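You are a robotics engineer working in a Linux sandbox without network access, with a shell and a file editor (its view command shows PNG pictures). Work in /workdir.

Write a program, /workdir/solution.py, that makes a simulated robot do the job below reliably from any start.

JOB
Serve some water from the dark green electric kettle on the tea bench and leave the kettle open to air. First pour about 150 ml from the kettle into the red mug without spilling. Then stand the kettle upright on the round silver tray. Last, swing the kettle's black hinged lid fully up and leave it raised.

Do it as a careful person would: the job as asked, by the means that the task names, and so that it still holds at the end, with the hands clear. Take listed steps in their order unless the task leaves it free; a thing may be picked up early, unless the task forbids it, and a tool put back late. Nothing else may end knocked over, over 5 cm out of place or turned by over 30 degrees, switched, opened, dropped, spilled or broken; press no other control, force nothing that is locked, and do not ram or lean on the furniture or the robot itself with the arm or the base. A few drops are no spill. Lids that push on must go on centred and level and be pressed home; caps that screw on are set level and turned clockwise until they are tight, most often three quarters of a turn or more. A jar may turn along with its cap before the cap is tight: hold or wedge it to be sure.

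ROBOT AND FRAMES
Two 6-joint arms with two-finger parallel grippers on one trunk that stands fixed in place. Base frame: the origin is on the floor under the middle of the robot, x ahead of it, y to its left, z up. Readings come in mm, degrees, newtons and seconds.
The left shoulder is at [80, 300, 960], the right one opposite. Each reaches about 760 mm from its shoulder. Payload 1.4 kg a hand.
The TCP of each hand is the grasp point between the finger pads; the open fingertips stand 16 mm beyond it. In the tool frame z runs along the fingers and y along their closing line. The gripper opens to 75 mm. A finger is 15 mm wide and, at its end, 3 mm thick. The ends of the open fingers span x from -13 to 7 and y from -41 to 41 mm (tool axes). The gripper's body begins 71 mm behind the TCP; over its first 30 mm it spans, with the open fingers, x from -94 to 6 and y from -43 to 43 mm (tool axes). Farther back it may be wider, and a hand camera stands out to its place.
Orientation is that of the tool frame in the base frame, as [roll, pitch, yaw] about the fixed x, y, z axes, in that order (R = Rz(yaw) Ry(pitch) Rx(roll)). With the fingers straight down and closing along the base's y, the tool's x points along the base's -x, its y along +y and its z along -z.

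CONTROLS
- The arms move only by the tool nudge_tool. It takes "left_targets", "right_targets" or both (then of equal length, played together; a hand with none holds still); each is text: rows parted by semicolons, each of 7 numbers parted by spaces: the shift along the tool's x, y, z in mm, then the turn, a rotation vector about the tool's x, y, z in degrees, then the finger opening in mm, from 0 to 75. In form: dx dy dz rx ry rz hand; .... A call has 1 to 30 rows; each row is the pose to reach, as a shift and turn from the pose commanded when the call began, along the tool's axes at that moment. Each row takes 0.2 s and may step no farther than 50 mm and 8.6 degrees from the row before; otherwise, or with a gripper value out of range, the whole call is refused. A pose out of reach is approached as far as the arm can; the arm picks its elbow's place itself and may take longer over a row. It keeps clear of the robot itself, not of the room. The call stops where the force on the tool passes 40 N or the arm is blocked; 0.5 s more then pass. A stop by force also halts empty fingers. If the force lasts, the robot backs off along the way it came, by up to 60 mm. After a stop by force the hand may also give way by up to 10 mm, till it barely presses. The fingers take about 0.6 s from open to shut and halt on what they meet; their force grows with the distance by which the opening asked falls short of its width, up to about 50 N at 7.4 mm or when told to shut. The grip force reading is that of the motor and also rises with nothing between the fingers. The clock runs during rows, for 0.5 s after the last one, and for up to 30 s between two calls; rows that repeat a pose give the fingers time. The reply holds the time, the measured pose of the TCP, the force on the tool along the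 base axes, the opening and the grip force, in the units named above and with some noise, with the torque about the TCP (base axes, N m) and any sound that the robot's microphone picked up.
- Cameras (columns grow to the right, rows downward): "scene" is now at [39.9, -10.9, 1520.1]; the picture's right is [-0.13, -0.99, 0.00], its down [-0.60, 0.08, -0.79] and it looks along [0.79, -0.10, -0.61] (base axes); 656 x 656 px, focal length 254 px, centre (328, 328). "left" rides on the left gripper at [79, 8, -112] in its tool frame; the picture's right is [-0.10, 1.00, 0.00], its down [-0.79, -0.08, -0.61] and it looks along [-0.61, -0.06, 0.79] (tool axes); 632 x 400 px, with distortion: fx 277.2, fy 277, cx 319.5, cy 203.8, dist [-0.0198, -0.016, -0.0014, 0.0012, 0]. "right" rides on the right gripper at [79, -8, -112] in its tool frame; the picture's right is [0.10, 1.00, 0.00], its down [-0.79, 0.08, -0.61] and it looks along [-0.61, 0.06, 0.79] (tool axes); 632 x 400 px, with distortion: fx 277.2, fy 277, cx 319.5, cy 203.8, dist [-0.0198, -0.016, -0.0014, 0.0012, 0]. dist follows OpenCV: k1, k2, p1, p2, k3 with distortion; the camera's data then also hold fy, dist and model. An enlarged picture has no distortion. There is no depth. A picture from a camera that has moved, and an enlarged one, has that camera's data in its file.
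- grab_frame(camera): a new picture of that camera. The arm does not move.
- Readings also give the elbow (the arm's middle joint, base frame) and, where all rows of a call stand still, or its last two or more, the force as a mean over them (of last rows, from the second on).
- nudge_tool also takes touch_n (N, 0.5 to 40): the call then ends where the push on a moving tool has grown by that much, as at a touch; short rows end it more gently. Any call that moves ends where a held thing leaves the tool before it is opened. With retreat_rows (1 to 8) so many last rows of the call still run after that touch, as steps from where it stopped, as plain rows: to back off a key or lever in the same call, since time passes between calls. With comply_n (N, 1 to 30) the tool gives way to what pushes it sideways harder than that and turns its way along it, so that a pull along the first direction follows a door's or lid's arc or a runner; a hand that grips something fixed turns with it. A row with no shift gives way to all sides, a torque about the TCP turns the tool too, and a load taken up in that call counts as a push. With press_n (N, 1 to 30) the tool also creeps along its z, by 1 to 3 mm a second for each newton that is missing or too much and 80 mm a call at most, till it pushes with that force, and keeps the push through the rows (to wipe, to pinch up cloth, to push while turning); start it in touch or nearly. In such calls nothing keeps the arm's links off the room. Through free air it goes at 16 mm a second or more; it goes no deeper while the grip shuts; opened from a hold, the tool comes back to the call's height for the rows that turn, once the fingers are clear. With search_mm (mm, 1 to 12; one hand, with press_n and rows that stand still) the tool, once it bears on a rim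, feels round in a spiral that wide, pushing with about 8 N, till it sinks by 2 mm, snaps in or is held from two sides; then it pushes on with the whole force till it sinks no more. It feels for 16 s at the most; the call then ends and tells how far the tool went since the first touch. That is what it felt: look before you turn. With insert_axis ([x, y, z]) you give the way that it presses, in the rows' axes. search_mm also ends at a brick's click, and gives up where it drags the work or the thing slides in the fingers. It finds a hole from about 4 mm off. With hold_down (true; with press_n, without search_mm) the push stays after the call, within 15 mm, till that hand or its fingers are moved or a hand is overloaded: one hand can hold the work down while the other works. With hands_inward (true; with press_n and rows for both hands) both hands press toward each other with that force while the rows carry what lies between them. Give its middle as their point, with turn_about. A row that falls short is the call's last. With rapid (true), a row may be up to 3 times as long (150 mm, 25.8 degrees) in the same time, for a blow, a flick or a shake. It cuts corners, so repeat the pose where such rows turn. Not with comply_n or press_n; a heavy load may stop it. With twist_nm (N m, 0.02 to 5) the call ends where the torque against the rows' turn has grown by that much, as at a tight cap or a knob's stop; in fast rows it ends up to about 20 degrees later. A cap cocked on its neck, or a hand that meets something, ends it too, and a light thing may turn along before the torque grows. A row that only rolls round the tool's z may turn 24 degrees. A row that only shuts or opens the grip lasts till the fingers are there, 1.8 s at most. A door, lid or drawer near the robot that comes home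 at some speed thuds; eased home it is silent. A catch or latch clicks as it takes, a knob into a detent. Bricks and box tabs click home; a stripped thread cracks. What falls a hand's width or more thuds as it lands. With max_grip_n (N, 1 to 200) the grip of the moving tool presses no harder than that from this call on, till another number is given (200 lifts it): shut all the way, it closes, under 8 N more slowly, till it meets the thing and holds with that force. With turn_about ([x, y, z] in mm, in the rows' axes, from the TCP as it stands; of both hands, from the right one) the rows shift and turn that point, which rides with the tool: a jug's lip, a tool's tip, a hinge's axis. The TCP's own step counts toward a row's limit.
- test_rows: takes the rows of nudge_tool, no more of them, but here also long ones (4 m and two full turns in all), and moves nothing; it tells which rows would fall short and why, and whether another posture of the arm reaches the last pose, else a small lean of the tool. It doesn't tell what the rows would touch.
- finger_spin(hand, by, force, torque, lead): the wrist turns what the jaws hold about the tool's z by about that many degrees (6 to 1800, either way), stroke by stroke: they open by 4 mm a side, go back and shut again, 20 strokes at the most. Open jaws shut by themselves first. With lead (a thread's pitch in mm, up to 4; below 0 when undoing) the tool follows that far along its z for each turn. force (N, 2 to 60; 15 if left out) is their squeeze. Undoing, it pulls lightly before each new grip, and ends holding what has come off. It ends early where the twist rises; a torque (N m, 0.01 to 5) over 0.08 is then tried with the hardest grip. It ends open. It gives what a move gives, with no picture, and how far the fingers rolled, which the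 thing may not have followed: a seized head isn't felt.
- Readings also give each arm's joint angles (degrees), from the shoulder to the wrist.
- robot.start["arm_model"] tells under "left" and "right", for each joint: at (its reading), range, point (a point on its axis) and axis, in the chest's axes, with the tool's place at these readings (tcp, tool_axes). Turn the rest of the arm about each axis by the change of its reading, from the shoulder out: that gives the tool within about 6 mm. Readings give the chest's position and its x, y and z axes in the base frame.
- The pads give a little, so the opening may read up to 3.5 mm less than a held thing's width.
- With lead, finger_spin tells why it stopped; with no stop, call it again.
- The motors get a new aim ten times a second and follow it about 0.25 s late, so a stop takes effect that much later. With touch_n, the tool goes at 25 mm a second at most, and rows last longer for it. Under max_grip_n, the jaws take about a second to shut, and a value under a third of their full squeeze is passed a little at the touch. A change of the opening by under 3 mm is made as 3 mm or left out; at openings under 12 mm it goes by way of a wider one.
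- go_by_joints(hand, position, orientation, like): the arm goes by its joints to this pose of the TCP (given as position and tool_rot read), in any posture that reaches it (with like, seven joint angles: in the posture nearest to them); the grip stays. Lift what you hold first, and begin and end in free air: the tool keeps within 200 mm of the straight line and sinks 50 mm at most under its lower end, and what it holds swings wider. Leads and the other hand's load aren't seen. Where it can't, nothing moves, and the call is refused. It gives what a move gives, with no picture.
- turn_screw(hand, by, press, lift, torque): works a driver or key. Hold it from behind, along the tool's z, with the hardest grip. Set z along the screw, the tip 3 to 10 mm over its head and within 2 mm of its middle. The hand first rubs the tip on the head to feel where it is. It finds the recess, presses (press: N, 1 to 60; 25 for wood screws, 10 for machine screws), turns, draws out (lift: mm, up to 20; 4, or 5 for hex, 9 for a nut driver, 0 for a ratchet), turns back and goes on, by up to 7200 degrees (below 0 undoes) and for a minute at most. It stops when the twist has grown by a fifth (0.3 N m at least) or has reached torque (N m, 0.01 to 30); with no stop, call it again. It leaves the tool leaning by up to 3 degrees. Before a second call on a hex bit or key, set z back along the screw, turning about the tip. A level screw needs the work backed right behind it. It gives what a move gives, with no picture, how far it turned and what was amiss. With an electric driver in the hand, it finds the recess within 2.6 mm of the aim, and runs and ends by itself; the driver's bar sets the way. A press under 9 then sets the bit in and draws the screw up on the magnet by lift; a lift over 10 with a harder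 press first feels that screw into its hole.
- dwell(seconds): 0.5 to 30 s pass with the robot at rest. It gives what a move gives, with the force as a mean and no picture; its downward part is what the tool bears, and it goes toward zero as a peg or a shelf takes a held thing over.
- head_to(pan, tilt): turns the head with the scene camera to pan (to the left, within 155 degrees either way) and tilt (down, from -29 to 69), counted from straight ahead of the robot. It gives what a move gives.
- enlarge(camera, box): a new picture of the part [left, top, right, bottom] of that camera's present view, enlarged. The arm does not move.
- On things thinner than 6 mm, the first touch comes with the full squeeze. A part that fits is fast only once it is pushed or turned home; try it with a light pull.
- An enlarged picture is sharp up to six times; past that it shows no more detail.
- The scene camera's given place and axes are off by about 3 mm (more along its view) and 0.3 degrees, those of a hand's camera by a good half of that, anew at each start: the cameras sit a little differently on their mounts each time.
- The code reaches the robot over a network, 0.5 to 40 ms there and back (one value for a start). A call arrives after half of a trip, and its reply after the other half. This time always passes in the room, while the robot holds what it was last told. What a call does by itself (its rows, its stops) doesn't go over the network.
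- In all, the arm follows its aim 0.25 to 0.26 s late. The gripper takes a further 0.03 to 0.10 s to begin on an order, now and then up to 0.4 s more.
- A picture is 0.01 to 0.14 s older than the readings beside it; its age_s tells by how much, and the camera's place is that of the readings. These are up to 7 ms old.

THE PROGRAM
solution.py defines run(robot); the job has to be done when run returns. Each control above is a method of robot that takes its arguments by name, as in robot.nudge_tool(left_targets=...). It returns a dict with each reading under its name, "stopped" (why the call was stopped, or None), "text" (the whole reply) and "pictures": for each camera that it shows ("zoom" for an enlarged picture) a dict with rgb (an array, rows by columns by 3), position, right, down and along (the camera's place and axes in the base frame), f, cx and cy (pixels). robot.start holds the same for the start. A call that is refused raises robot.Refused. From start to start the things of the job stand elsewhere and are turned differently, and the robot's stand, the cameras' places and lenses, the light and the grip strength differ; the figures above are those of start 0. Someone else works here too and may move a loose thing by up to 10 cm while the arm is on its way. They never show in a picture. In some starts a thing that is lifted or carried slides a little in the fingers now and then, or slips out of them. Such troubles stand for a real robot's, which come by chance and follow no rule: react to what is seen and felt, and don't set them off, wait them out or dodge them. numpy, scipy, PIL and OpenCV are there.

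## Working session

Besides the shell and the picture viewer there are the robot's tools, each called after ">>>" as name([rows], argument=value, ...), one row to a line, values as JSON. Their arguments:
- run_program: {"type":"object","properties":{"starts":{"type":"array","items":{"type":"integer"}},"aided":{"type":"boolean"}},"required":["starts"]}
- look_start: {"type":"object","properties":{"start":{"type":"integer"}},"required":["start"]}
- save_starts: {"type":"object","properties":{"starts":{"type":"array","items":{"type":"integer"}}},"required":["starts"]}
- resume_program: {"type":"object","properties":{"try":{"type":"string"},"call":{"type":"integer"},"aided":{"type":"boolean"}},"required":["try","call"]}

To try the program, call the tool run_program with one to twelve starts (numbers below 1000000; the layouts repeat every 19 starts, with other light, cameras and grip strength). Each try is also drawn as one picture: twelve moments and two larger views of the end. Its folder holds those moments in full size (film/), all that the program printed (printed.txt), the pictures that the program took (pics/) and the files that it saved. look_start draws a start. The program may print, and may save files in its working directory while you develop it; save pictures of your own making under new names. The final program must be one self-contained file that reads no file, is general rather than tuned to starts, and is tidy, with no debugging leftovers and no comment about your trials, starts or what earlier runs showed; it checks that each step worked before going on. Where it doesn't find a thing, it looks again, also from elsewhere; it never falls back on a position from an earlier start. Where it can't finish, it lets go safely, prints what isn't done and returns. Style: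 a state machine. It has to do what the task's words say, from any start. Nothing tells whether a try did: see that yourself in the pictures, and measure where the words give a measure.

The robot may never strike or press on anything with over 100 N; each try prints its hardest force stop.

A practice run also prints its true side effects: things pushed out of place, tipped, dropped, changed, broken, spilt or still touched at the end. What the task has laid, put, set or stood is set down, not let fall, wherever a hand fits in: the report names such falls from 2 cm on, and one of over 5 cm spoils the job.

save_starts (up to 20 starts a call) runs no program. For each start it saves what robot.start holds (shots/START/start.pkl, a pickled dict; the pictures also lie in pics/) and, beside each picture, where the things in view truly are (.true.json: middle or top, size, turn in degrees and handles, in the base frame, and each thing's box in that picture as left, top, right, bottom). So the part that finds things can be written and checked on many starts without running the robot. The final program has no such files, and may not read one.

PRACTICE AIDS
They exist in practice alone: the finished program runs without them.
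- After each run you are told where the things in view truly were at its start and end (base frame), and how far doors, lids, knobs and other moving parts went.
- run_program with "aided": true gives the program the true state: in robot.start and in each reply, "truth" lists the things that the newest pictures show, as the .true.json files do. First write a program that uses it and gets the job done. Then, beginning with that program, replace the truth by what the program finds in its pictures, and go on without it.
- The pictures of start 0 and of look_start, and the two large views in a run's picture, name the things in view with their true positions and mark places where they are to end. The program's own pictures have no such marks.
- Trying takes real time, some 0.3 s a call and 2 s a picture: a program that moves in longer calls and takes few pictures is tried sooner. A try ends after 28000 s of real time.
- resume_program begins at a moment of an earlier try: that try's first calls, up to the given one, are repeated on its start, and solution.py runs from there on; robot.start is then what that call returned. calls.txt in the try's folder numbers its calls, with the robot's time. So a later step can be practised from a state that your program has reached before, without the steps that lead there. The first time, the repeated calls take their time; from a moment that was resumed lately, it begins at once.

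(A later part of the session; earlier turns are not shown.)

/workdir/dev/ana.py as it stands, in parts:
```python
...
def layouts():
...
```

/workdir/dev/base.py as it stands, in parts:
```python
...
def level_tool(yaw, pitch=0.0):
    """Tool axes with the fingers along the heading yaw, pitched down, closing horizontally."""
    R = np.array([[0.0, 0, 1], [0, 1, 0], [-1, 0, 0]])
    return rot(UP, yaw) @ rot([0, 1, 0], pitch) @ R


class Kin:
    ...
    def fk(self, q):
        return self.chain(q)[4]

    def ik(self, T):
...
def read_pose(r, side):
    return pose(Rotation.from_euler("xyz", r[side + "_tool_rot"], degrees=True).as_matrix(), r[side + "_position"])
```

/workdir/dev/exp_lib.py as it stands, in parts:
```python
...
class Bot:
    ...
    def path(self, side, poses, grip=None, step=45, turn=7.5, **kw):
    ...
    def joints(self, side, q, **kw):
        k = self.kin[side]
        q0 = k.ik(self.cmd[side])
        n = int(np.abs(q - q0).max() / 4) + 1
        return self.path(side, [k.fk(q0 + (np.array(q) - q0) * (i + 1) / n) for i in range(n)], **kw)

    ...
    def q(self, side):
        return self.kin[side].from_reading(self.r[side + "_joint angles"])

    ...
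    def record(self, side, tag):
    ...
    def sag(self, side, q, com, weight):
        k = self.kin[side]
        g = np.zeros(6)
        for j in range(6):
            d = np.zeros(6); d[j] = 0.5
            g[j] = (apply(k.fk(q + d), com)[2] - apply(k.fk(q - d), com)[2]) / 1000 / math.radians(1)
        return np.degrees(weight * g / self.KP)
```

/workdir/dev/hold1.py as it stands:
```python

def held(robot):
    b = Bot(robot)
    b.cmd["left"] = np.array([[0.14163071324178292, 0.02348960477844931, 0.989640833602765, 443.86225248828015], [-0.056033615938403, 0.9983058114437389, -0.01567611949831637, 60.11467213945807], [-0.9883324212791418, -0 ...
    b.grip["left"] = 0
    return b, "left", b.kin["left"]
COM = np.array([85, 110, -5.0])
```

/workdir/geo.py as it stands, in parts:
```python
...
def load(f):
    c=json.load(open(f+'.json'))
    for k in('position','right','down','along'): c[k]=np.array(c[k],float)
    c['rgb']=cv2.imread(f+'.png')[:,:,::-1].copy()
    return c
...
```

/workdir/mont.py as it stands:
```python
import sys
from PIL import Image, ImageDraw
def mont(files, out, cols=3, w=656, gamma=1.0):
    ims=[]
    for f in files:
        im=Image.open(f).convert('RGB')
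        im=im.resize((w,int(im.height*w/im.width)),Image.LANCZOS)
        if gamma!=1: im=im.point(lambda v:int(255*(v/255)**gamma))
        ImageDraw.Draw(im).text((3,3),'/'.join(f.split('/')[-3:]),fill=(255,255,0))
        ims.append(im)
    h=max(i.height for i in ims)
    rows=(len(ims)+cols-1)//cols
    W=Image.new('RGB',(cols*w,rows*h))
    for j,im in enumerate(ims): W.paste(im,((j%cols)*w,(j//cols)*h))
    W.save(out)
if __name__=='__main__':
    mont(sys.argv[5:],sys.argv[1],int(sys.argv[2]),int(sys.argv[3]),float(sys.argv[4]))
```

```bash
cd /workdir && for r in 005 006 007 008 009 010; do echo == $r; grep -v "^max" runs/${r}_start1/printed.txt | cut -c1-230 | awk '/kettle \[/{print "     ", $0; next} {print substr($0,1,200)}' | sed 's/rot err.*dq/dq/' | tail -40; done | cut -c1-190 | head -150
```

```text
== 005
lift 20 left t=24.5 pos [ 555.3   56.3 1064. ] err [  1.1  -4.7 -81.6] dq [-0.   4.1  3.2  5.4  0.  -5.5] F [0.8, -0.7, -13.1] Tq [-1.13, -0.17, 0.03] w 25.2 60.1
            kettle [551.  176.  921.9] up [ 1.  -1.4 57.3] in hand: bar [-3.1 -4.7  3.3] rot [-1.6 -1.5  0.3]
lift 30 left t=26.0 pos [ 554.3   59.  1090.6] err [   5.6   -9.6 -107.9] dq [ 0.   4.5  3.9 10.1 -0.4 -6.4] F [-0.5, 1.6, -15.0] Tq [-0.98, 0.19, -0.03] w 25.2 60.0
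            kettle [547.5 175.  945.7] up [ 0.8  0.1 57.3] in hand: bar [-3.3 -4.5  3.3] rot [-2.2 -0.  -0.4]
lift 40 left t=27.5 pos [ 556.1   59.5 1110.7] err [   9.5   -9.4 -106.2] dq [ 0.1  4.6  4.1  8.8  0.4 -6.2] F [2.3, -1.5, -13.5] Tq [-1.09, 0.07, -0.02] w 25.2 60.0
            kettle [549.6 173.  964.1] up [-0.2  1.2 57.3] in hand: bar [-3.9 -4.   3.7] rot [-2.9  1.1 -0.4]
lift 50 left t=29.0 pos [ 556.3   58.9 1119.1] err [   9.7   -7.8 -104. ] dq [ 0.1  4.4  4.1  8.5  0.8 -6. ] F [-0.8, -0.2, -12.5] Tq [-1.07, 0.05, 0.11] w 25.2 60.0
            kettle [550.  171.9 972.9] up [-0.1  1.3 57.3] in hand: bar [-4.4 -4.4  2.7] rot [-2.7  0.8 -0.7]
lift 50 left t=30.5 pos [ 555.9   58.3 1119.5] err [   8.9   -7.3 -101. ] dq [ 0.1  4.2  3.5  9.3  0.8 -5.8] F [-0.4, 1.3, -13.0] Tq [-1.05, 0.07, 0.05] w 25.2 59.9
            kettle [548.8 172.4 973.5] up [ 0.4  1.  57.3] in hand: bar [-4.  -3.9  3.7] rot [-2.9  1.1 -0.5]
lift 50 left t=31.9 pos [ 555.9   58.4 1119.6] err [  8.3  -6.9 -97.7] dq [ 0.1  4.   3.  10.   0.8 -5.7] F [0.7, -0.6, -10.1] Tq [-1.02, 0.12, 0.08] w 25.2 60.2
            kettle [549.1 172.3 973.7] up [ 0.3  1.  57.3] in hand: bar [-4.2 -4.   3.6] rot [-2.9  1.  -0.6]
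(556, 55, 1200, 0, 0) left t=37.5 pos [ 555.4   54.5 1199.2] err [  19.7  -15.7 -105.7] dq [ 0.3  4.5  4.   9.2  0.3 -6.1] F [-0.01, 0.76, -13.81] Tq [-1.09, 0.02, 0.02] w 25.
            kettle [ 547.9  168.5 1053. ] up [ 0.6  1.  57.3] in hand: bar [-3.7 -4.1  3.9] rot [-2.9  1.1 -0.6]
(450, 55, 1200, 0, 0) left t=43.0 pos [ 448.6   56.  1204.5] err [  4.7  -4.1 -54.5] dq [ 0.2  1.8  2.6  6.4  1.2 -5.4] F [-0.47, 0.03, -7.93] Tq [-1.05, 0.04, 0.15] w 25.2 59.6
            kettle [ 440.7  167.1 1057.1] up [ 0.2  2.3 57.3] in hand: bar [-5.3 -3.4  2.6] rot [-3.2  1.6 -1.3]
   odd: {'stopped': 'stopped in row 1 (left hand): the arm was blocked; the commanded pose is now the measured one', 'stopped in row 1 (left hand)': 'the arm was blocked; the commanded pose 
(450, -50, 1200, -30, 0) left t=50.4 pos [ 450.1  -54.9 1181.1] err [  10.1  -27.1 -138.7] dq [-0.3  4.6  4.8 14.4 -1.1 -7.4] F [-0.78, 0.23, -2.9] Tq [0.01, 0.12, -0.07] w 0.
            kettle [501.3  25.5 944.2] up [  8.  -14.5  54.9] in hand: bar [120.  -33.2  94.3] rot [-24.   10.5  11.4]
   odd: {'stopped': 'stopped in row 1 (left hand): the held thing left the tool; the commanded pose is now the measured one', 'stopped in row 1 (left hand)': 'the held thing left the tool; t
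(450, -50, 1200, -30, -15) left t=55.1 pos [ 449.7  -51.7 1202.2] err [  23.4  -48.5 -159.3] dq [-2.7  7.7  2.2 17.4 -0.2  8.1] F [-0.13, -0.49, -1.95] Tq [0.05, -0.03, 0.05] 
            kettle [501.3  25.5 944.2] up [  8.  -14.5  54.9] in hand: bar [149.7   0.5  90.6] rot [-25.3  10.2  25.7]
(450, -50, 1200, -30, -25) left t=59.8 pos [ 449.1  -48.6 1200.4] err [  20.3  -44.5 -150.5] dq [-2.9  6.9  1.9 17.4  0.3  8.4] F [1.32, -2.24, 1.65] Tq [0.02, 0.02, 0.03] w 0
            kettle [501.3  25.5 944.2] up [  8.  -14.5  54.9] in hand: bar [146.7  25.5  92.1] rot [-26.    7.9  36.5]
(450, -50, 1200, -30, 0) left t=66.1 pos [ 450.1  -51.2 1199.7] err [  19.6  -40.3 -152.9] dq [-2.   6.5  3.8 15.9 -0.2  6.4] F [-2.19, 3.34, -2.48] Tq [-0.02, 0.0, -0.1] w 0.
            kettle [501.3  25.5 944.2] up [  8.  -14.5  54.9] in hand: bar [143.  -37.4  89.9] rot [-23.3  13.2  11.8]
(400, -150, 1200, -70, 0) left t=74.0 pos [ 399.2 -152.2 1200.2] err [  21.1  -49.1 -183.6] dq [-2.7  6.2  6.2 19.5  0.1  8.2] F [-3.28, 2.19, -2.2] Tq [0.01, -0.02, 0.05] w 0
            kettle [501.3  25.5 944.2] up [  8.  -14.5  54.9] in hand: bar [143.7 111.2  15.1] rot [-63.3  17.2   6.7]
(380, -200, 1200, -100, 0) left t=80.8 pos [ 376.7 -198.9 1198.2] err [  21.4  -47.5 -195.1] dq [-2.6  0.4 19.6 20.  -1.1 14.9] F [-3.65, 3.81, -1.82] Tq [0.0, 0.02, 0.01] w 0
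            kettle [501.3  25.5 944.2] up [  8.  -14.5  54.9] in hand: bar [141.5 116.5 -94.4] rot [-93.3  20.1   2.3]
(380, -200, 1200, -100, -20) left t=86.3 pos [ 378.3 -198.5 1197.8] err [  20.4  -48.7 -194.1] dq [-2.9 -3.8 28.5 15.7 -1.  16.1] F [-4.95, 4.27, -3.14] Tq [-0.05, -0.03, -0.0
            kettle [501.3  25.5 944.2] up [  8.  -14.5  54.9] in hand: bar [ 92.2 158.4 -91.2] rot [-94.9   3.2  17.8]
(380, -200, 1200, -100, 0) left t=92.4 pos [ 382.6 -203.3 1203.8] err [  29.8  -56.2 -201.2] dq [-2.6  2.6 17.6 19.6 -1.3 14. ] F [5.05, -4.12, 2.45] Tq [0.01, 0.01, -0.02] w 
            kettle [501.3  25.5 944.2] up [  8.  -14.5  54.9] in hand: bar [147.4 111.2 -95.6] rot [-92.6  19.8   2.3]
(450, -50, 1200, -30, 0) left t=104.7 pos [ 448.2  -41.7 1196.2] err [  19.5  -44.  -150.7] dq [-2.6  7.5  2.  17.4  0.2  6.9] F [2.23, -2.96, 1.72] Tq [0.04, 0.05, -0.01] w 0
            kettle [501.3  25.5 944.2] up [  8.  -14.5  54.9] in hand: bar [137.9 -46.4  97.9] rot [-22.7  12.3  11.5]
(556, 55, 1200, 0, 0) left t=110.7 pos [ 556.6   57.1 1198.4] err [  16.4  -39.1 -134.6] dq [-3.8  5.9  8.4  3.1  1.2 15.2] F [-3.94, 2.04, -2.96] Tq [-0.03, -0.09, 0.03] w 0.
            kettle [501.3  25.5 944.2] up [  8.  -14.5  54.9] in hand: bar [ 141.4 -185.1  -50.6] rot [ 7.6  9.3 14.8]
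(556, 55, 1120, 0, 0) left t=115.2 pos [ 554.    59.6 1113.6] err [  -5.3    3.1 -143.1] dq [-0.7  1.4 14.9  1.9 -1.2 14. ] F [-4.12, 4.13, -1.31] Tq [0.01, -0.03, -0.07] w 0.
            kettle [501.6  25.6 944.4] up [  8.  -14.6  54.8] in hand: bar [  58.2 -187.8  -46.3] rot [ 7.1  9.4 15.3]
== 006
start left t=43.0 pos [ 448.7   56.  1204.6] err [  4.8  -4.1 -54.4] dq [ 0.2  1.8  2.6  6.4  1.2 -5.4] F [-0.24, 0.31, -8.14] Tq [-1.02, 0.03, 0.11] w 25.2 59.9
moved left t=46.7 pos [ 443.7  -54.5 1156.5] err [  -1.1   -8.5 -107.8] dq [ 0.   2.8  4.3 11.4 -0.7 -6. ] F [-7.3, 7.8, -16.9] Tq [-0.91, 0.56, 0.08] w 25.2 60.4
[-47.5   4.8  97.   -4.1  15.4  -0.6] [-47.3   3.8  95.3  -9.1  17.3   0. ] [-47.5   2.   92.7 -15.5  16.1   5.4]
(np.float64(40.510331304587815), np.float64(7.0516115302696))
servo left t=47.6 pos [ 449.1  -53.3 1180.8] err [   6.   -18.8 -122.3] dq [-0.1  3.6  4.3 13.4 -0.7 -6.4] F [-3.5, 4.1, -16.9] Tq [-0.95, 0.62, 0.0] w 25.2 59.5
clock: 47.6
left_position: [449.1, -53.3, 1180.8]
left_tool_rot: [170.6, 86.6, 140.2]
left_wrist_force: [-3.5, 4.1, -16.9]
left_torque: [-0.95, 0.62, 0.0]
left_grip_width: 25.2
left_finger_force: 59.5
left_joint angles: [47.5, 4.7, 0.0, 95.4, -6.6, 107.1, 0.5]
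left_elbow: [88.1, 268.9, 1223.1]
right_position: [287.7, -431.7, 1127.3]
right_tool_rot: [-179.2, 79.6, 150.7]
right_wrist_force: [-1.2, -0.6, 0.8]
right_torque: [-0.02, 0.05, 0.04]
right_grip_width: 75.1
right_finger_force: 0.1
right_joint angles: [-30.0, -54.9, 0.0, 134.8, 20.5, 90.1, -0.1]
right_elbow: [-110.1, -201.9, 1111.9]
left joints allow a turn about the tool's z of: [110.0, -120.0]
chest position: [0.1, -0.1, 960.2]
chest axes: [[1.0, 0.0, -0.0002], [0.0, 1.0, 0.0], [0.0002, 0.0, 1.0]]
head pan, tilt: [-0.1, 45.0]
dwell left t=49.2 pos [ 449.7  -52.3 1181.2] err [   6.6  -17.8 -121.9] dq [-0.   3.6  4.3 13.4 -0.7 -6.4] F [-1.76, 1.89, -13.07] Tq [-0.88, 0.62, -0.03] w 25.2 59.9
== 007
start left t=43.0 pos [ 448.7   56.  1204.6] err [  4.8  -4.1 -54.4] dq [ 0.2  1.8  2.6  6.4  1.2 -5.4] F [-0.24, 0.31, -8.14] Tq [-1.02, 0.03, 0.11] w 25.2 59.9
up left t=45.1 pos [ 448.    59.1 1298.8] err [ 10.2 -14.3 -56.6] dq [ 0.   2.   3.2  6.1  0.7 -6.2] F [-3.6, 5.1, -18.2] Tq [-1.23, -0.04, 0.01] w 25.2 60.4
1 lag 65.2 9.2 left t=46.1 pos [ 449.2   52.5 1298.2] err [ 11.7 -16.3 -62. ] dq [-0.1  2.5  2.8  7.1  0.7 -6.1] F [3.6, -5.2, -2.0] Tq [-1.04, 0.17, 0.11] w 25.2 60.0
2 lag 71.7 10.3 left t=47.1 pos [ 450.6   45.4 1297.4] err [ 13.6 -18.9 -67.8] dq [-0.2  3.   2.5  7.6  0.9 -6.1] F [5.2, -5.5, -1.5] Tq [-1.04, 0.15, 0.05] w 25.2 59.9
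3 lag 80.8 11.9 left t=48.0 pos [ 452.2   39.1 1293.9] err [ 15.7 -20.7 -76.5] dq [-0.1  3.3  2.8  8.3  0.7 -6. ] F [0.1, -0.9, -11.2] Tq [-1.14, 0.14, 0.1] w 25.2 59.7
4 lag 86.4 13.1 left t=48.9 pos [ 452.7   33.1 1293.9] err [ 16.9 -22.3 -81.7] dq [-0.2  3.6  2.6  9.1  0.7 -6.2] F [2.6, -4.1, -7.6] Tq [-1.08, 0.15, 0.12] w 25.2 60.4
5 lag 90.3 14.0 left t=49.9 pos [ 452.9   28.6 1295.3] err [ 17.8 -22.4 -85.6] dq [-0.1  3.7  2.6  9.8  0.7 -6.1] F [2.2, -3.2, -7.3] Tq [-1.11, 0.27, 0.09] w 25.2 60.1
6 lag 97.1 15.4 left t=50.9 pos [ 453.1   23.6 1293.8] err [ 18.9 -22.9 -92.4] dq [-0.   3.7  3.1 10.4  0.3 -6.2] F [1.2, -2.6, -9.1] Tq [-1.05, 0.18, 0.08] w 25.2 60.0
7 lag 102.9 16.6 left t=51.9 pos [ 452.2   17.7 1293.3] err [ 18.9 -24.4 -98.1] dq [-0.3  3.8  3.1 11.1  0.8 -6.1] F [-1.6, 0.0, -11.6] Tq [-1.13, 0.46, 0.16] w 25.2 60.1
   odd: {'stopped': 'stopped in row 2 (left hand): the arm was blocked; the commanded pose is now the measured one', 'stopped in row 2 (left hand)': 'the arm was blocked; the commanded pose 
8 lag 193.5 33.7 left t=53.3 pos [ 448.2    7.7 1206. ] err [  15.9  -30.  -190.5] dq [ -0.3   6.5   6.1  23.1  -0.1 -11.9] F [-0.8, -1.1, -8.8] Tq [-1.07, 0.41, 0.22] w 24.1 
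== 008
start left t=43.0 pos [ 448.7   56.  1204.6] err [  4.8  -4.1 -54.4] dq [ 0.2  1.8  2.6  6.4  1.2 -5.4] F [-0.24, 0.31, -8.14] Tq [-1.02, 0.03, 0.11] w 25.2 59.9
up left t=44.7 pos [ 447.9   58.7 1278.6] err [  9.  -13.5 -57.9] dq [-0.1  1.9  3.4  6.   0.6 -6. ] F [1.3, 0.2, -10.0] Tq [-1.13, 0.06, 0.0] w 25.2 60.4
[-47.6   1.3  79.1   9.6  47.6   0. ]
1 lag 65.5 9.1 left t=47.0 pos [ 457.2   49.5 1269.4] err [  9.2 -12.5 -63.6] dq [ 0.   2.1  3.5  7.1  0.6 -6. ] F [-3.34, 3.05, -14.45] Tq [-1.0, 0.06, 0.12] w 25.2 60.3
2 lag 67.8 9.6 left t=49.2 pos [ 466.4   39.1 1263.7] err [  9.2 -12.8 -65.9] dq [ 0.   2.2  3.4  7.5  0.5 -6. ] F [-3.64, 3.22, -14.35] Tq [-0.99, 0.05, 0.09] w 25.2 60.1
3 lag 68.6 9.5 left t=51.5 pos [ 475.4   28.8 1259.5] err [  9.  -13.  -66.7] dq [ 0.   2.2  3.4  7.4  0.6 -6. ] F [-4.3, 4.0, -15.02] Tq [-1.03, 0.07, 0.1] w 25.2 60.4
4 lag 68.7 9.2 left t=53.8 pos [ 484.9   17.8 1256.3] err [  9.3 -13.9 -66.6] dq [-0.1  2.4  3.3  7.   0.6 -6. ] F [-1.92, 1.58, -11.42] Tq [-1.0, 0.06, 0.09] w 25.2 60.0
5 lag 72.7 9.8 left t=56.1 pos [ 494.6    7.2 1249. ] err [  9.8 -14.4 -70.6] dq [-0.1  2.6  3.4  7.3  0.7 -6. ] F [-3.93, 3.62, -14.04] Tq [-0.97, 0.08, 0.1] w 25.2 60.2
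6 lag 73.1 9.8 left t=58.3 pos [ 502.8   -2.4 1245. ] err [  8.8 -13.9 -71.3] dq [-0.1  2.4  3.6  7.4  0.7 -6. ] F [-4.92, 4.76, -14.82] Tq [-0.97, 0.06, 0.13] w 25.2 59.9
7 lag 73.7 9.8 left t=60.6 pos [ 512.8  -13.4 1241.4] err [  9.6 -14.9 -71.5] dq [-0.1  2.6  3.1  7.5  0.7 -6. ] F [-5.17, 4.71, -14.97] Tq [-1.02, 0.04, 0.11] w 25.2 59.7
8 lag 75.1 9.7 left t=62.8 pos [ 522.2  -24.5 1236.9] err [  9.9 -16.  -72.8] dq [-0.2  2.6  3.5  7.1  0.5 -6. ] F [-4.56, 4.36, -14.48] Tq [-1.02, 0.03, 0.04] w 25.2 60.0
9 lag 74.6 9.3 left t=65.0 pos [ 532.   -34.8 1234.3] err [ 10.5 -16.3 -72.1] dq [-0.1  2.8  3.3  6.7  0.5 -6. ] F [-5.57, 5.49, -15.22] Tq [-1.12, -0.01, 0.05] w 25.2 59.9
10 lag 76.6 9.5 left t=67.3 pos [ 541.3  -45.1 1229. ] err [ 10.7 -16.6 -74. ] dq [-0.2  3.   3.3  6.8  0.6 -6. ] F [-5.57, 5.62, -15.01] Tq [-1.1, -0.02, 0.07] w 25.2 59.7
11 lag 77.1 9.3 left t=69.5 pos [ 550.4  -55.6 1225.3] err [ 10.8 -17.2 -74.4] dq [-0.2  2.8  3.6  6.5  0.4 -6. ] F [-2.89, 2.42, -11.62] Tq [-1.07, 0.02, 0.05] w 25.2 60.1
12 lag 78.1 9.4 left t=71.9 pos [ 559.6  -65.8 1220.8] err [ 11.  -17.6 -75.3] dq [-0.2  2.8  3.6  6.5  0.5 -6. ] F [-6.1, 5.92, -14.98] Tq [-1.13, 0.0, 0.11] w 25.2 59.6
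13 lag 65.0 8.0 left t=74.5 pos [ 567.1  -73.6 1229.5] err [  9.8 -15.8 -62.3] dq [-0.1  2.6  1.9  6.9  0.3 -6. ] F [1.4, -2.51, -5.7] Tq [-1.04, 0.02, 0.03] w 25.2 59.7
== 009
start left t=43.0 pos [ 448.7   56.  1204.6] err [  4.8  -4.1 -54.4] dq [ 0.2  1.8  2.6  6.4  1.2 -5.4] F [-0.24, 0.31, -8.14] Tq [-1.02, 0.03, 0.11] w 25.2 59.9
Traceback (most recent call last):
  File "solution.py", line 276, in run
    r = b.joints(S, aim(T), step=10, turn=2)
                    ~~~^^^
  File "solution.py", line 271, in aim
    return q + b.sag(S, q, COM, 10.5)
               ~~~~~^^^^^^^^^^^^^^^^^
  File "solution.py", line 257, in sag
    g[j] = (apply(k.fk(q + d), com)[2] - apply(k.fk(q - d), com)[2]) / 1000 / math.radians(1)
                       ~~^~~
TypeError: unsupported operand type(s) for +: 'NoneType' and 'float'
== 010
start left t=43.0 pos [ 448.7   56.  1204.6] err [  4.8  -4.1 -54.4] dq [ 0.2  1.8  2.6  6.4  1.2 -5.4] F [-0.24, 0.31, -8.14] Tq [-1.02, 0.03, 0.11] w 25.2 59.9
0 lag 78.6 9.3 left t=50.0 pos [ 595.2   10.8 1189.3] err [  9.2 -13.3 -76.9] dq [-0.2  2.5  4.3  6.   0.3 -6. ] F [-6.8, 5.05, -14.32] Tq [-1.11, -0.14, 0.1] w 25.2 59.5
1 lag 80.0 9.8 left t=52.5 pos [ 596.4    8.1 1190.1] err [ 10.  -11.9 -78.4] dq [-0.2  2.8  3.8  6.7  0.8 -6.1] F [-6.54, 5.03, -13.87] Tq [-1.1, -0.09, 0.06] w 25.2 60.4
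2 lag 82.2 10.2 left t=55.0 pos [ 597.     3.2 1190.4] err [ 10.3 -12.7 -80.5] dq [-0.1  2.9  3.7  7.   0.6 -6.1] F [-6.69, 5.05, -13.97] Tq [-1.09, -0.09, 0.08] w 25.2 60.1
3 lag 84.0 10.6 left t=57.4 pos [ 598.2   -1.7 1191.2] err [ 11.3 -13.5 -82.1] dq [-0.1  3.1  3.3  7.3  0.5 -6. ] F [-3.14, 2.35, -10.93] Tq [-1.09, -0.02, 0.07] w 25.2 60.1
4 lag 86.2 11.0 left t=59.9 pos [ 598.9   -5.2 1191.4] err [ 11.9 -12.9 -84.3] dq [-0.1  3.4  3.1  7.7  0.9 -6. ] F [-3.8, 2.67, -12.14] Tq [-1.05, -0.08, 0.08] w 25.2 59.7
5 lag 89.1 11.7 left t=62.3 pos [ 599.1   -9.6 1190.9] err [ 12.2 -13.2 -87.3] dq [-0.1  3.5  2.9  8.2  1.  -5.9] F [-6.42, 4.99, -14.31] Tq [-1.12, -0.04, 0.1] w 25.2 59.9
6 lag 91.6 12.1 left t=64.7 pos [ 599.2  -14.1 1190.9] err [ 12.5 -13.7 -89.7] dq [-0.1  3.5  3.   8.5  0.8 -6. ] F [-2.56, 1.8, -11.43] Tq [-1.09, 0.04, 0.1] w 25.2 59.5
7 lag 94.1 12.6 left t=67.3 pos [ 599.4  -18.9 1190.9] err [ 13.  -14.4 -92.1] dq [ 0.   3.6  3.1  8.8  0.6 -6. ] F [-1.57, 0.72, -10.68] Tq [-1.07, 0.03, 0.12] w 25.2 60.4
8 lag 96.3 13.1 left t=69.7 pos [ 599.2  -22.3 1191. ] err [ 13.2 -13.7 -94.4] dq [-0.1  3.6  3.1  9.   1.  -6. ] F [-1.31, 1.11, -10.56] Tq [-1.06, 0.09, 0.04] w 25.2 60.1
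9 lag 98.9 13.5 left t=72.2 pos [ 599.   -27.3 1191. ] err [ 13.6 -14.6 -96.8] dq [ 0.   3.7  3.2  9.3  0.6 -6. ] F [-0.7, -0.03, -9.42] Tq [-1.08, 0.15, 0.07] w 25.2 59.7
10 lag 101.2 13.9 left t=74.6 pos [ 598.3  -31.6 1191.1] err [ 13.6 -14.9 -99.1] dq [-0.1  3.6  3.2  9.5  0.8 -6.1] F [-0.06, -0.05, -9.2] Tq [-1.03, 0.21, 0.09] w 25.2 59.9
11 lag 103.4 14.4 left t=77.1 pos [ 598.2  -36.2 1191.4] err [  14.3  -15.4 -101.2] dq [ 0.   3.7  3.2  9.7  0.6 -6.1] F [-1.91, 1.45, -11.26] Tq [-1.1, 0.1, 0.05] w 25.2 59.7
12 lag 106.1 14.9 left t=79.5 pos [ 597.8  -40.1 1191. ] err [  14.8  -15.3 -104. ] dq [ 0.   3.8  3.3 10.   0.6 -6. ] F [-2.12, 1.46, -11.08] Tq [-1.07, 0.18, 0.06] w 25.2 60
   odd: {'stopped': 'stopped in row 1 (left hand): the arm was blocked; the commanded pose is now the measured one', 'stopped in row 1 (left hand)': 'the arm was blocked; the commanded pose 
13 lag 201.2 29.1 left t=80.8 pos [ 593.8  -49.9 1097.6] err [  11.8  -21.1 -199.7] dq [  0.    7.3   5.9  19.7  -0.1 -11.8] F [0.5, -0.4, -9.2] Tq [-1.21, 0.02, 0.25] w 24.5 
```

```bash
cd /workdir && cat > dev/lay.py <<'E'
import sys; sys.path.insert(0,'dev')
from ana import *
for i in range(19):
    t={x['name']:x for x in json.load(open(f'shots/{i}/pics/000_scene.true.json'))['things']}
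    K,m,tr,dx=layouts()[i]
    g=t.get('tea glass',{})
    print(i,'K',K[:2,3],'%5.0f'%t['kettle']['yaw'],'mug',m[:2],'%5.0f'%t['mug']['yaw'],'d %.0f'%np.linalg.norm(m[:2]-[60,300]),'tray',tr[:2],'d %.0f'%np.linalg.norm(tr[:2]-[60,300]),'drawer',t['spoons drawer']['handles'][0], 'glass',g.get('centre'))
print([ (x['name']) for x in json.load(open(f'shots/1/pics/000_scene.true.json'))['things']])
print(t['spoons drawer']); print(t['kettle lid']); print(t['kettle switch'])
E
python3 dev/lay.py; python3 mont.py /tmp/m.png 4 400 0.8 $(for i in 0 2 4 5 7 9 12 15; do echo shots/$i/pics/000_scene.png; done)
```

```text
0 K [593. 154.]  -174 mug [ 596. -361.]    30 d 851 tray [ 531. -153.] d 653 drawer [450.0, 21.0, 762.0] glass None
1 K [550. 178.]   -90 mug [ 536. -327.]   104 d 787 tray [550. -60.] d 608 drawer [350.0, 121.0, 762.0] glass [660.0, -380.0, 966.0]
2 K [567. 256.]   -88 mug [ 625. -318.]  -106 d 838 tray [ 572. -102.] d 651 drawer [450.0, 121.0, 762.0] glass None
3 K [624. 216.]  -179 mug [ 657. -201.]  -165 d 779 tray [611.  -8.] d 631 drawer [450.0, 221.0, 762.0] glass None
4 K [503. 154.]    91 mug [ 565. -284.]   -91 d 772 tray [550. -60.] d 608 drawer [350.0, 121.0, 762.0] glass [660.0, -380.0, 966.0]
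5 K [485. 235.]  -163 mug [ 520. -336.]    71 d 785 tray [494. -93.] d 585 drawer [350.0, 71.0, 762.0] glass [660.0, -430.0, 966.0]
6 K [500. 228.]   -90 mug [ 491. -257.]   158 d 705 tray [500. -10.] d 538 drawer [300.0, 171.0, 762.0] glass [610.0, -330.0, 966.0]
7 K [554. 275.]  -178 mug [ 580. -288.]    17 d 785 tray [650. -60.] d 691 drawer [450.0, 121.0, 762.0] glass None
8 K [466. 253.]   166 mug [ 484. -290.]   -87 d 726 tray [ 488. -102.] d 587 drawer [350.0, 171.0, 762.0] glass None
9 K [444. 221.]    92 mug [ 504. -245.]   179 d 704 tray [438. -21.] d 496 drawer [350.0, 121.0, 762.0] glass [660.0, -380.0, 966.0]
10 K [531. 142.]  -174 mug [ 545. -344.]   140 d 806 tray [ 600. -110.] d 678 drawer [400.0, 71.0, 762.0] glass [710.0, -430.0, 966.0]
11 K [550. 128.]   -90 mug [ 516. -388.]    49 d 825 tray [ 550. -110.] d 639 drawer [350.0, 71.0, 762.0] glass [660.0, -430.0, 966.0]
12 K [597. 184.]   176 mug [ 616. -411.]  -124 d 902 tray [ 610. -148.] d 709 drawer [450.0, 21.0, 762.0] glass None
13 K [550. 178.]   -90 mug [ 516. -333.]  -150 d 780 tray [ 426. -117.] d 555 drawer [350.0, 121.0, 762.0] glass [660.0, -380.0, 966.0]
14 K [435. 216.]   -95 mug [ 417. -314.]  -108 d 711 tray [422. -88.] d 531 drawer [300.0, 121.0, 762.0] glass [610.0, -380.0, 966.0]
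15 K [482. 154.]  -178 mug [ 497. -283.]    60 d 729 tray [550. -60.] d 608 drawer [350.0, 121.0, 762.0] glass [660.0, -380.0, 966.0]
16 K [550. 178.]   -90 mug [ 523. -314.]    67 d 769 tray [550. -60.] d 608 drawer [350.0, 121.0, 762.0] glass [660.0, -380.0, 966.0]
17 K [435. 220.]   169 mug [ 478. -279.]   104 d 714 tray [500. -60.] d 569 drawer [300.0, 121.0, 762.0] glass [610.0, -380.0, 966.0]
18 K [567. 232.]   164 mug [ 556. -320.]    -8 d 794 tray [597. -14.] d 622 drawer [450.0, 121.0, 762.0] glass None
['kettle', 'mug', 'serving tray', 'kettle lid', 'kettle switch', 'saucer', 'spoons drawer', 'tokens drawer', 'tea glass', 'serving tray']
{'name': 'spoons drawer', 'centre': [628.0, 121.0, 764.0], 'handles': [[450.0, 121.0, 762.0]], 'moves': 'slides', 'axis': [-1.0, 0.0, 0.0], 'now': 0.0, 'shut_open': [0.0, 336.0], 'box': [209, 404, 366, 429]}
{'name': 'kettle lid', 'centre': [566.0, 231.0, 1119.0], 'handles': [[581.0, 228.0, 1142.0]], 'moves': 'turns', 'axis': [-0.27, -0.96, 0.0], 'pivot': [510.0, 248.0, 1119.0], 'now': -0.0, 'shut_open': [0.0, 82.0], 'box': [208, 288, 259, 321]}
{'name': 'kettle switch', 'centre': [542.0, 339.0, 942.0], 'handles': [[540.0, 344.0, 946.0]], 'moves': 'turns', 'axis': [-0.97, -0.25, 0.0], 'pivot': [551.0, 301.0, 942.0], 'now': -0.0, 'shut_open': [0.0, 14.0], 'box': [200, 357, 218, 365]}
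```

View /tmp/m.png

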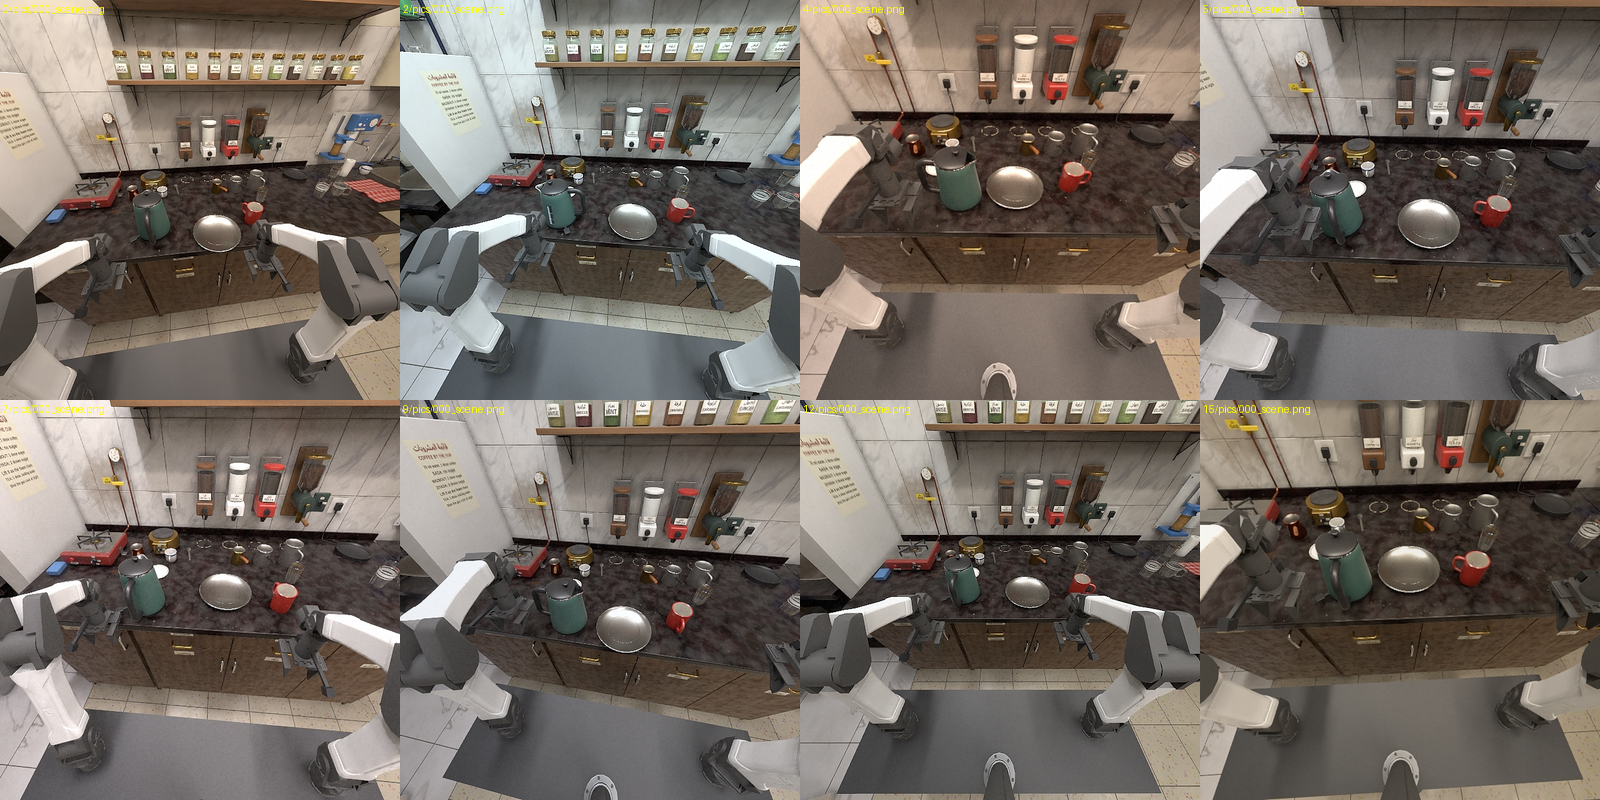

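```bash
cd /workdir && mkdir -p src && cat > src/a_math.py <<'E'
import math

import cv2
import numpy as np
from scipy.optimize import least_squares
from scipy.spatial.transform import Rotation

# ---------------------------------------------------------------- geometry (mm, degrees, newtons)

UP = np.array([0.0, 0.0, 1.0])


def rot(axis, degrees):
    x, y, z = np.asarray(axis, float) / np.linalg.norm(axis)
    cross = np.array([[0, -z, y], [z, 0, -x], [-y, x, 0]])
    angle = math.radians(degrees)
    return np.eye(3) + math.sin(angle) * cross + (1 - math.cos(angle)) * cross @ cross


def rotvec(R):
    return np.degrees(Rotation.from_matrix(R).as_rotvec())


def pose(R, p):
    T = np.eye(4)
    T[:3, :3], T[:3, 3] = R, p
    return T


def shift(x=0.0, y=0.0, z=0.0):
    return pose(np.eye(3), [x, y, z])


def inv(T):
    return pose(T[:3, :3].T, -T[:3, :3].T @ T[:3, 3])


def apply(T, points):
    return np.asarray(points, float) @ T[:3, :3].T + T[:3, 3]


def heading(degrees):
    return np.array([math.cos(math.radians(degrees)), math.sin(math.radians(degrees)), 0.0])


def bearing(v):
    return math.degrees(math.atan2(v[1], v[0]))


def wrap(degrees):
    return (degrees + 180.0) % 360.0 - 180.0


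def standing(p, yaw):
    return pose(rot(UP, yaw), p)


def lean(T):
    return math.degrees(math.acos(min(1.0, max(-1.0, T[2, 2]))))


def blend(A, B, s):
    turn = Rotation.from_matrix(A[:3, :3].T @ B[:3, :3]).as_rotvec()
    return pose(A[:3, :3] @ Rotation.from_rotvec(turn * s).as_matrix(), A[:3, 3] * (1 - s) + B[:3, 3] * s)


def gap(A, B):
    cosine = (np.trace(A[:3, :3].T @ B[:3, :3]) - 1) / 2
    return np.linalg.norm(A[:3, 3] - B[:3, 3]), math.degrees(math.acos(min(1.0, max(-1.0, cosine))))


def between(A, B, step=15.0, turn=4.0):
    """Poses from just after A up to B."""
    far, angle = gap(A, B)
    n = max(1, math.ceil(far / step), math.ceil(angle / turn))
    return [blend(A, B, (i + 1) / n) for i in range(n)]


def hand_axes(yaw, pitch=0.0, roll=0.0):
    """Tool axes with the fingers along the heading yaw and pitched down; unrolled, they close horizontally."""
    level = np.array([[0.0, 0, 1], [0, 1, 0], [-1, 0, 0]])
    return rot(UP, yaw) @ rot([0, 1, 0], pitch) @ level @ rot(UP, roll)


class Linkage:
    """One arm's kinematics. Joints: bearing, shoulder, elbow, wrist pitch, wrist yaw, roll."""

    ROOT, UPPER, FORE, BEND, LINK, HAND, OFFSET = 20.0, 264.0, 252.3, 13.76, 74.0, 166.3, 44.0
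    LOW = np.array([-148.0, -88, 2, -88, -88, -118])
    HIGH = np.array([148.0, 118, 175, 88, 88, 118])
    STIFFNESS = np.array([80.0, 80, 80, 10, 10, 10])      # N m per radian

    def __init__(self, side):
        self.sign = 1.0 if side == "left" else -1.0
        self.base = np.array([60.0, 300.0 * self.sign, 960.0])

    def from_reading(self, a):
        return np.array([-self.sign * a[0], a[1], a[3], a[4], self.sign * (a[5] - 90), -self.sign * a[6]])

    def chain(self, q):
        """A point on each joint's axis, each axis, and the tool's pose."""
        out, left = heading(q[0]), heading(q[0] + 90)

        def along(a):
            return out * math.sin(math.radians(a)) + UP * math.cos(math.radians(a))

        shoulder = self.base + self.ROOT * out
        elbow = shoulder + self.UPPER * along(q[1])
        fore = elbow + self.FORE * along(q[1] + q[2] - self.BEND)
        link, under = along(q[1] + q[2] + q[3]), along(q[1] + q[2] + q[3] + 90)
        wrist = fore + self.LINK * link
        c, s = math.cos(math.radians(q[4])), math.sin(math.radians(q[4]))
        z, side = c * link + s * left, c * left - s * link
        c, s = math.cos(math.radians(q[5])), math.sin(math.radians(q[5]))
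        x, y = c * under + s * side, c * side - s * under
        tool = pose(np.column_stack([x, y, z]), wrist + self.HAND * z + self.OFFSET * x)
        return np.array([self.base, shoulder, elbow, fore, wrist, wrist]), np.array([UP, left, left, left, -under, z]), tool

    def tool(self, q):
        return self.chain(q)[2]

    def solve(self, T):
        """The joints for a tool pose, or None where it is too far."""
        x, z = T[:3, 0], T[:3, 2]
        w = T[:3, 3] - self.HAND * z - self.OFFSET * x - self.base
        out, left = heading(bearing(w)), heading(bearing(w) + 90)
        sine = max(-1.0, min(1.0, z @ left))
        a = math.atan2(z @ out, z[2])
        if a < -math.pi / 2:
            a += 2 * math.pi
        link, under = out * math.sin(a) + UP * math.cos(a), out * math.cos(a) - UP * math.sin(a)
        side = math.sqrt(1 - sine * sine) * left - sine * link
        r, h = w @ out - self.ROOT - self.LINK * math.sin(a), w[2] - self.LINK * math.cos(a)
        c = (r * r + h * h - self.UPPER ** 2 - self.FORE ** 2) / (2 * self.UPPER * self.FORE)
        if abs(c) > 1:
            return None
        e = math.acos(c)
        shoulder = math.degrees(math.atan2(r, h) - math.atan2(self.FORE * math.sin(e), self.UPPER + self.FORE * c))
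        elbow = math.degrees(e) + self.BEND
        return np.array([bearing(w), shoulder, elbow, math.degrees(a) - shoulder - elbow,
                         math.degrees(math.asin(sine)), math.degrees(math.atan2(x @ side, x @ under))])

    def margin(self, q):
        """Degrees left to the nearest joint limit or to the stretched elbow."""
        if q is None:
            return -99.0
        return float(min((q - self.LOW).min(), (self.HIGH - q).min(), q[2] - self.BEND - 12))

    def offset(self, q, force, point):
        """How far beyond q the soft joints must be aimed for the tool to exert a force at a point of its own frame."""
        origins, axes, tool = self.chain(q)
        torque = (np.cross(apply(tool, point) - origins, force) * axes).sum(1) / 1000
        return np.degrees(torque / self.STIFFNESS)

E
cat > dev/plan1.py <<'E'
import sys; sys.path.insert(0,'dev'); sys.path.insert(0,'src')
from ana import layouts
from a_math import *
np.set_printoptions(precision=0,suppress=True,linewidth=200)
k=Linkage('left')
SP=np.array([-82,0,195.])
def grasp(a,p,h,d): return pose(hand_axes(180+a,p),[121,0,h])@shift(z=d)
def cost(K,G,W,tilt=0):
    T=K@G; q=k.solve(T)
    if k.margin(q)<5: return 999,q
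    s=math.sin(math.radians(tilt))
    com=np.array([10-20*s,0,70+10*s])
    qc=q+k.offset(q,UP*W,apply(inv(G),com))
    if k.margin(qc)<3: return 999,q
    return gap(k.tool(qc),T)[0],q
def pour(m,yaw,t):
    R=rot(UP,yaw)@rot([0,1,0],-t)
    z=920+max(120,195*math.cos(math.radians(t))+20)
    tip=np.array([*(m+15*heading(yaw))[:2],z])
    return pose(R,tip-R@SP)
for a,p in ((-90,0),(-90,8),(-70,8),(-110,8)):
  print(a,p)
  G=grasp(a,p,118,15)
  for i,(K,m,tr,dx) in enumerate(layouts()):
    if i not in (0,1,3,7,9,12,14): continue
    W=11
    ys=np.arange(90,300,3)
    c=[max(cost(pour(tr,y,t),G,W,t)[0] for t in (0,30,60,85)) for y in ys]; y=ys[np.argmin(c)]
    s=f'{i:2d} pour {min(c):4.0f} yaw {y} q0 {cost(pour(tr,y,0),G,W)[1]} q80 {cost(pour(tr,y,80),G,W)[1]}'
    c=[cost(standing(tr+40*UP,y),G,W-1.5)[0] for y in ys]; y=ys[np.argmin(c)]
    s+=f' place {min(c):4.0f} yaw {y}'
    c=[cost(standing(K[:3,3]+20*UP,y),G,W)[0] for y in ys]; y=ys[np.argmin(c)]
    s+=f' lift {min(c):4.0f} yaw {y} '+' '.join('%3.0f'%v for v in c[20::4])
    print(s)
E
python3 dev/plan1.py
```

```text
-90 0
 0 pour  112 yaw 171 q0 [-44.  15. 115. -40. -55.  -0.] q80 [-35.  40.  48.   3. -64. -80.] place   77 yaw 156 lift   67 yaw 297 999 999 999  73  95 116 130 133 125 111  95  81  70
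 1 pour   74 yaw 165 q0 [-26.   8. 123. -42. -79.  -0.] q80 [-23.  34.  57.  -1. -82. -80.] place   72 yaw 165 lift   59 yaw 297 999 999 999 999  84 107 123 126 117 102  86  72  61
 3 pour   89 yaw 177 q0 [-23.  12. 120. -41. -70.  -0.] q80 [-18.  38.  50.   1. -75. -80.] place   74 yaw 171 lift   77 yaw 297 999 999 999 999  85 107 126 135 134 123 108  93  80
 7 pour  999 yaw 90 q0 None q80 None place   83 yaw 168 lift   66 yaw 297 999 999 999 999 999  84 107 122 124 114  99  83  69
 9 pour   68 yaw 165 q0 [-30. -18. 148. -39. -75.  -0.] q80 [-24.   5.  96. -11. -81. -80.] place   41 yaw 291 lift   38 yaw 297 999 999 999 999  61  89 111 114 101  82  64  50  40
12 pour  999 yaw 90 q0 None q80 None place   84 yaw 159 lift   69 yaw 297 999 999 999 999  88 110 127 133 127 114  98  84  72
14 pour   66 yaw 156 q0 [-36.  -9. 141. -42. -78.  -0.] q80 [-32.  14.  86. -10. -82. -80.] place   49 yaw 276 lift   36 yaw 297 999 999 999 999  62  90 111 113  98  79  61  48  38
-90 8
 0 pour  136 yaw 186 q0 [-54.  17. 105. -23. -29.   5.] q80 [-39.  41.  44.   7. -53. -78.] place   79 yaw 156 lift   69 yaw 297 999 999 999  78  98 118 130 131 123 109  94  81  71
 1 pour   91 yaw 171 q0 [-32.   4. 117. -11. -66.  18.] q80 [-25.  39.  45.  16. -82. -70.] place   74 yaw 165 lift   61 yaw 297 999 999 999 999  88 110 123 125 116 101  86  72  63
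 3 pour  117 yaw 189 q0 [-33.   9. 114. -21. -48.   9.] q80 [-21.  39.  48.   8. -68. -77.] place   76 yaw 171 lift   77 yaw 297 999 999 999 999  89 110 127 135 132 121 107  92  80
 7 pour  999 yaw 90 q0 None q80 None place   88 yaw 171 lift   67 yaw 297 999 999 999 999 999  88 110 123 123 113  98  83  69
 9 pour   88 yaw 171 q0 [-38. -22. 140. -12. -60.  14.] q80 [-27.   8.  90.   0. -80. -72.] place   50 yaw 279 lift   43 yaw 297 999 999 999 999  66  92 111 113 100  82  65  52  44
12 pour  999 yaw 90 q0 None q80 None place   93 yaw 165 lift   70 yaw 297 999 999 999 999  92 113 128 132 125 113  98  84  73
14 pour   86 yaw 162 q0 [-43. -13. 133. -11. -64.  17.] q80 [-34.  17.  79.   5. -82. -70.] place   55 yaw 270 lift   42 yaw 297 999 999 999 999  67  93 111 111  97  79  62  50  42
-70 8
 0 pour  999 yaw 90 q0 None q80 None place   81 yaw 141 lift   66 yaw 282 999 999  82 106 129 140 137 122 104  86  73  66 999
 1 pour  999 yaw 90 q0 None q80 None place   73 yaw 249 lift   59 yaw 282 999 999 999  95 120 134 131 115  95  77  64  59 999
 3 pour  999 yaw 90 q0 None q80 None place   78 yaw 156 lift   71 yaw 285 999 999 999  95 119 138 143 135 118 100  84  72 999
 7 pour  999 yaw 90 q0 None q80 None place   85 yaw 153 lift   57 yaw 294 999 999 999  72  95 120 133 128 111  91  74  61  57
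 9 pour  105 yaw 204 q0 [-76.  -3. 127. -25.  29.  -5.] q80 [-41.   5.  78.  32. -27. -71.] place   50 yaw 255 lift   43 yaw 276 999 999 999  68 100 122 118  96  73  55  44  44 999
12 pour  999 yaw 90 q0 None q80 None place   90 yaw 147 lift   66 yaw 285 999 999 999  99 123 138 139 126 108  90  75  67 999
14 pour  110 yaw 198 q0 [-79.   4. 120. -25.  27.  -4.] q80 [-48.  13.  68.  33. -27. -71.] place   55 yaw 252 lift   42 yaw 276 999 999 999  69 102 122 115  92  69  52  43  44 999
-110 8
 0 pour  112 yaw 186 q0 [-49.  24.  94. -14. -54.  11.] q80 [ -39.   44.   60.  -45.  -53. -102.] place   79 yaw 174 lift   75 yaw 201 999 999 999 999 999  89 106 118 123 121 112 101  90
 1 pour  103 yaw 192 q0 [-42.  14. 107. -17. -56.  12.] q80 [ -30.   32.   79.  -54.  -55. -104.] place   71 yaw 180 lift   70 yaw 204 999 999 999 999 999  80  98 111 116 113 105  93  81
 3 pour  109 yaw 201 q0 [-35.  19. 100. -16. -53.  11.] q80 [ -24.   37.   71.  -49.  -53. -102.] place   73 yaw 186 lift   76 yaw 207 999 999 999 999 999  81  99 115 124 126 121 111 100
 7 pour  134 yaw 210 q0 [-41.  36.  76. -12. -39.   6.] q80 [-30.  53.  42. -28. -40. -92.] place   92 yaw 192 lift   70 yaw 216 999 999 999 999 999 999  80  97 110 115 111 102  90
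 9 pour   98 yaw 192 q0 [-50.  -9. 132. -21. -47.   9.] q80 [ -34.    7.  113.  -60.  -52. -101.] place   51 yaw 297 lift   60 yaw 297 999 999 999 999 999  61  81  97 103  99  88  75  62
12 pour  999 yaw 90 q0 None q80 None place  109 yaw 195 lift   74 yaw 204 999 999 999 999 999  83 101 115 122 121 114 104  92
14 pour   98 yaw 183 q0 [-55.  -2. 125. -20. -52.  10.] q80 [ -40.   15.  104.  -61.  -54. -104.] place   58 yaw 285 lift   57 yaw 207 999 999 999 999 999  62  82  98 103  97  86  72  60
```

```bash
cd /workdir && cat > dev/e5.py <<'E'
COM = np.array([85, 110, -5.0])
def run(robot):
    b, S, k = held(robot)
    def aim(T):
        q = k.ik(T)
        return q + b.sag(S, q, COM, 10.5)
    def at(r, d, be=-25):
        w = k.base + heading(be) * r
        return pose(level_tool(be + d), w + 166 * heading(be + d) + [0, 0, 290])
    b.joints(S, aim(at(380, 50)), step=20, turn=3)
    b.joints(S, aim(at(380, 50)), step=20, turn=3)
    b.record(S, "ready")
    ds = np.linspace(50, -65, 31)[1:]
    for part in (ds[:5], ds[5:20], ds[20:22], ds[22:24], ds[24:26], ds[26:]):
        res = b.path(S, [k.fk(aim(at(380, d))) for d in part], step=49, turn=8.5)
        b.record(S, "%d lag %.1f %.1f" % (part[-1], *gap(b.cmd[S], read_pose(b.r, S))))
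        if res["stopped"]:
            return
E
cat dev/base.py dev/exp_lib.py dev/hold1.py dev/e5.py > solution.py
```

```text
(no output)
```

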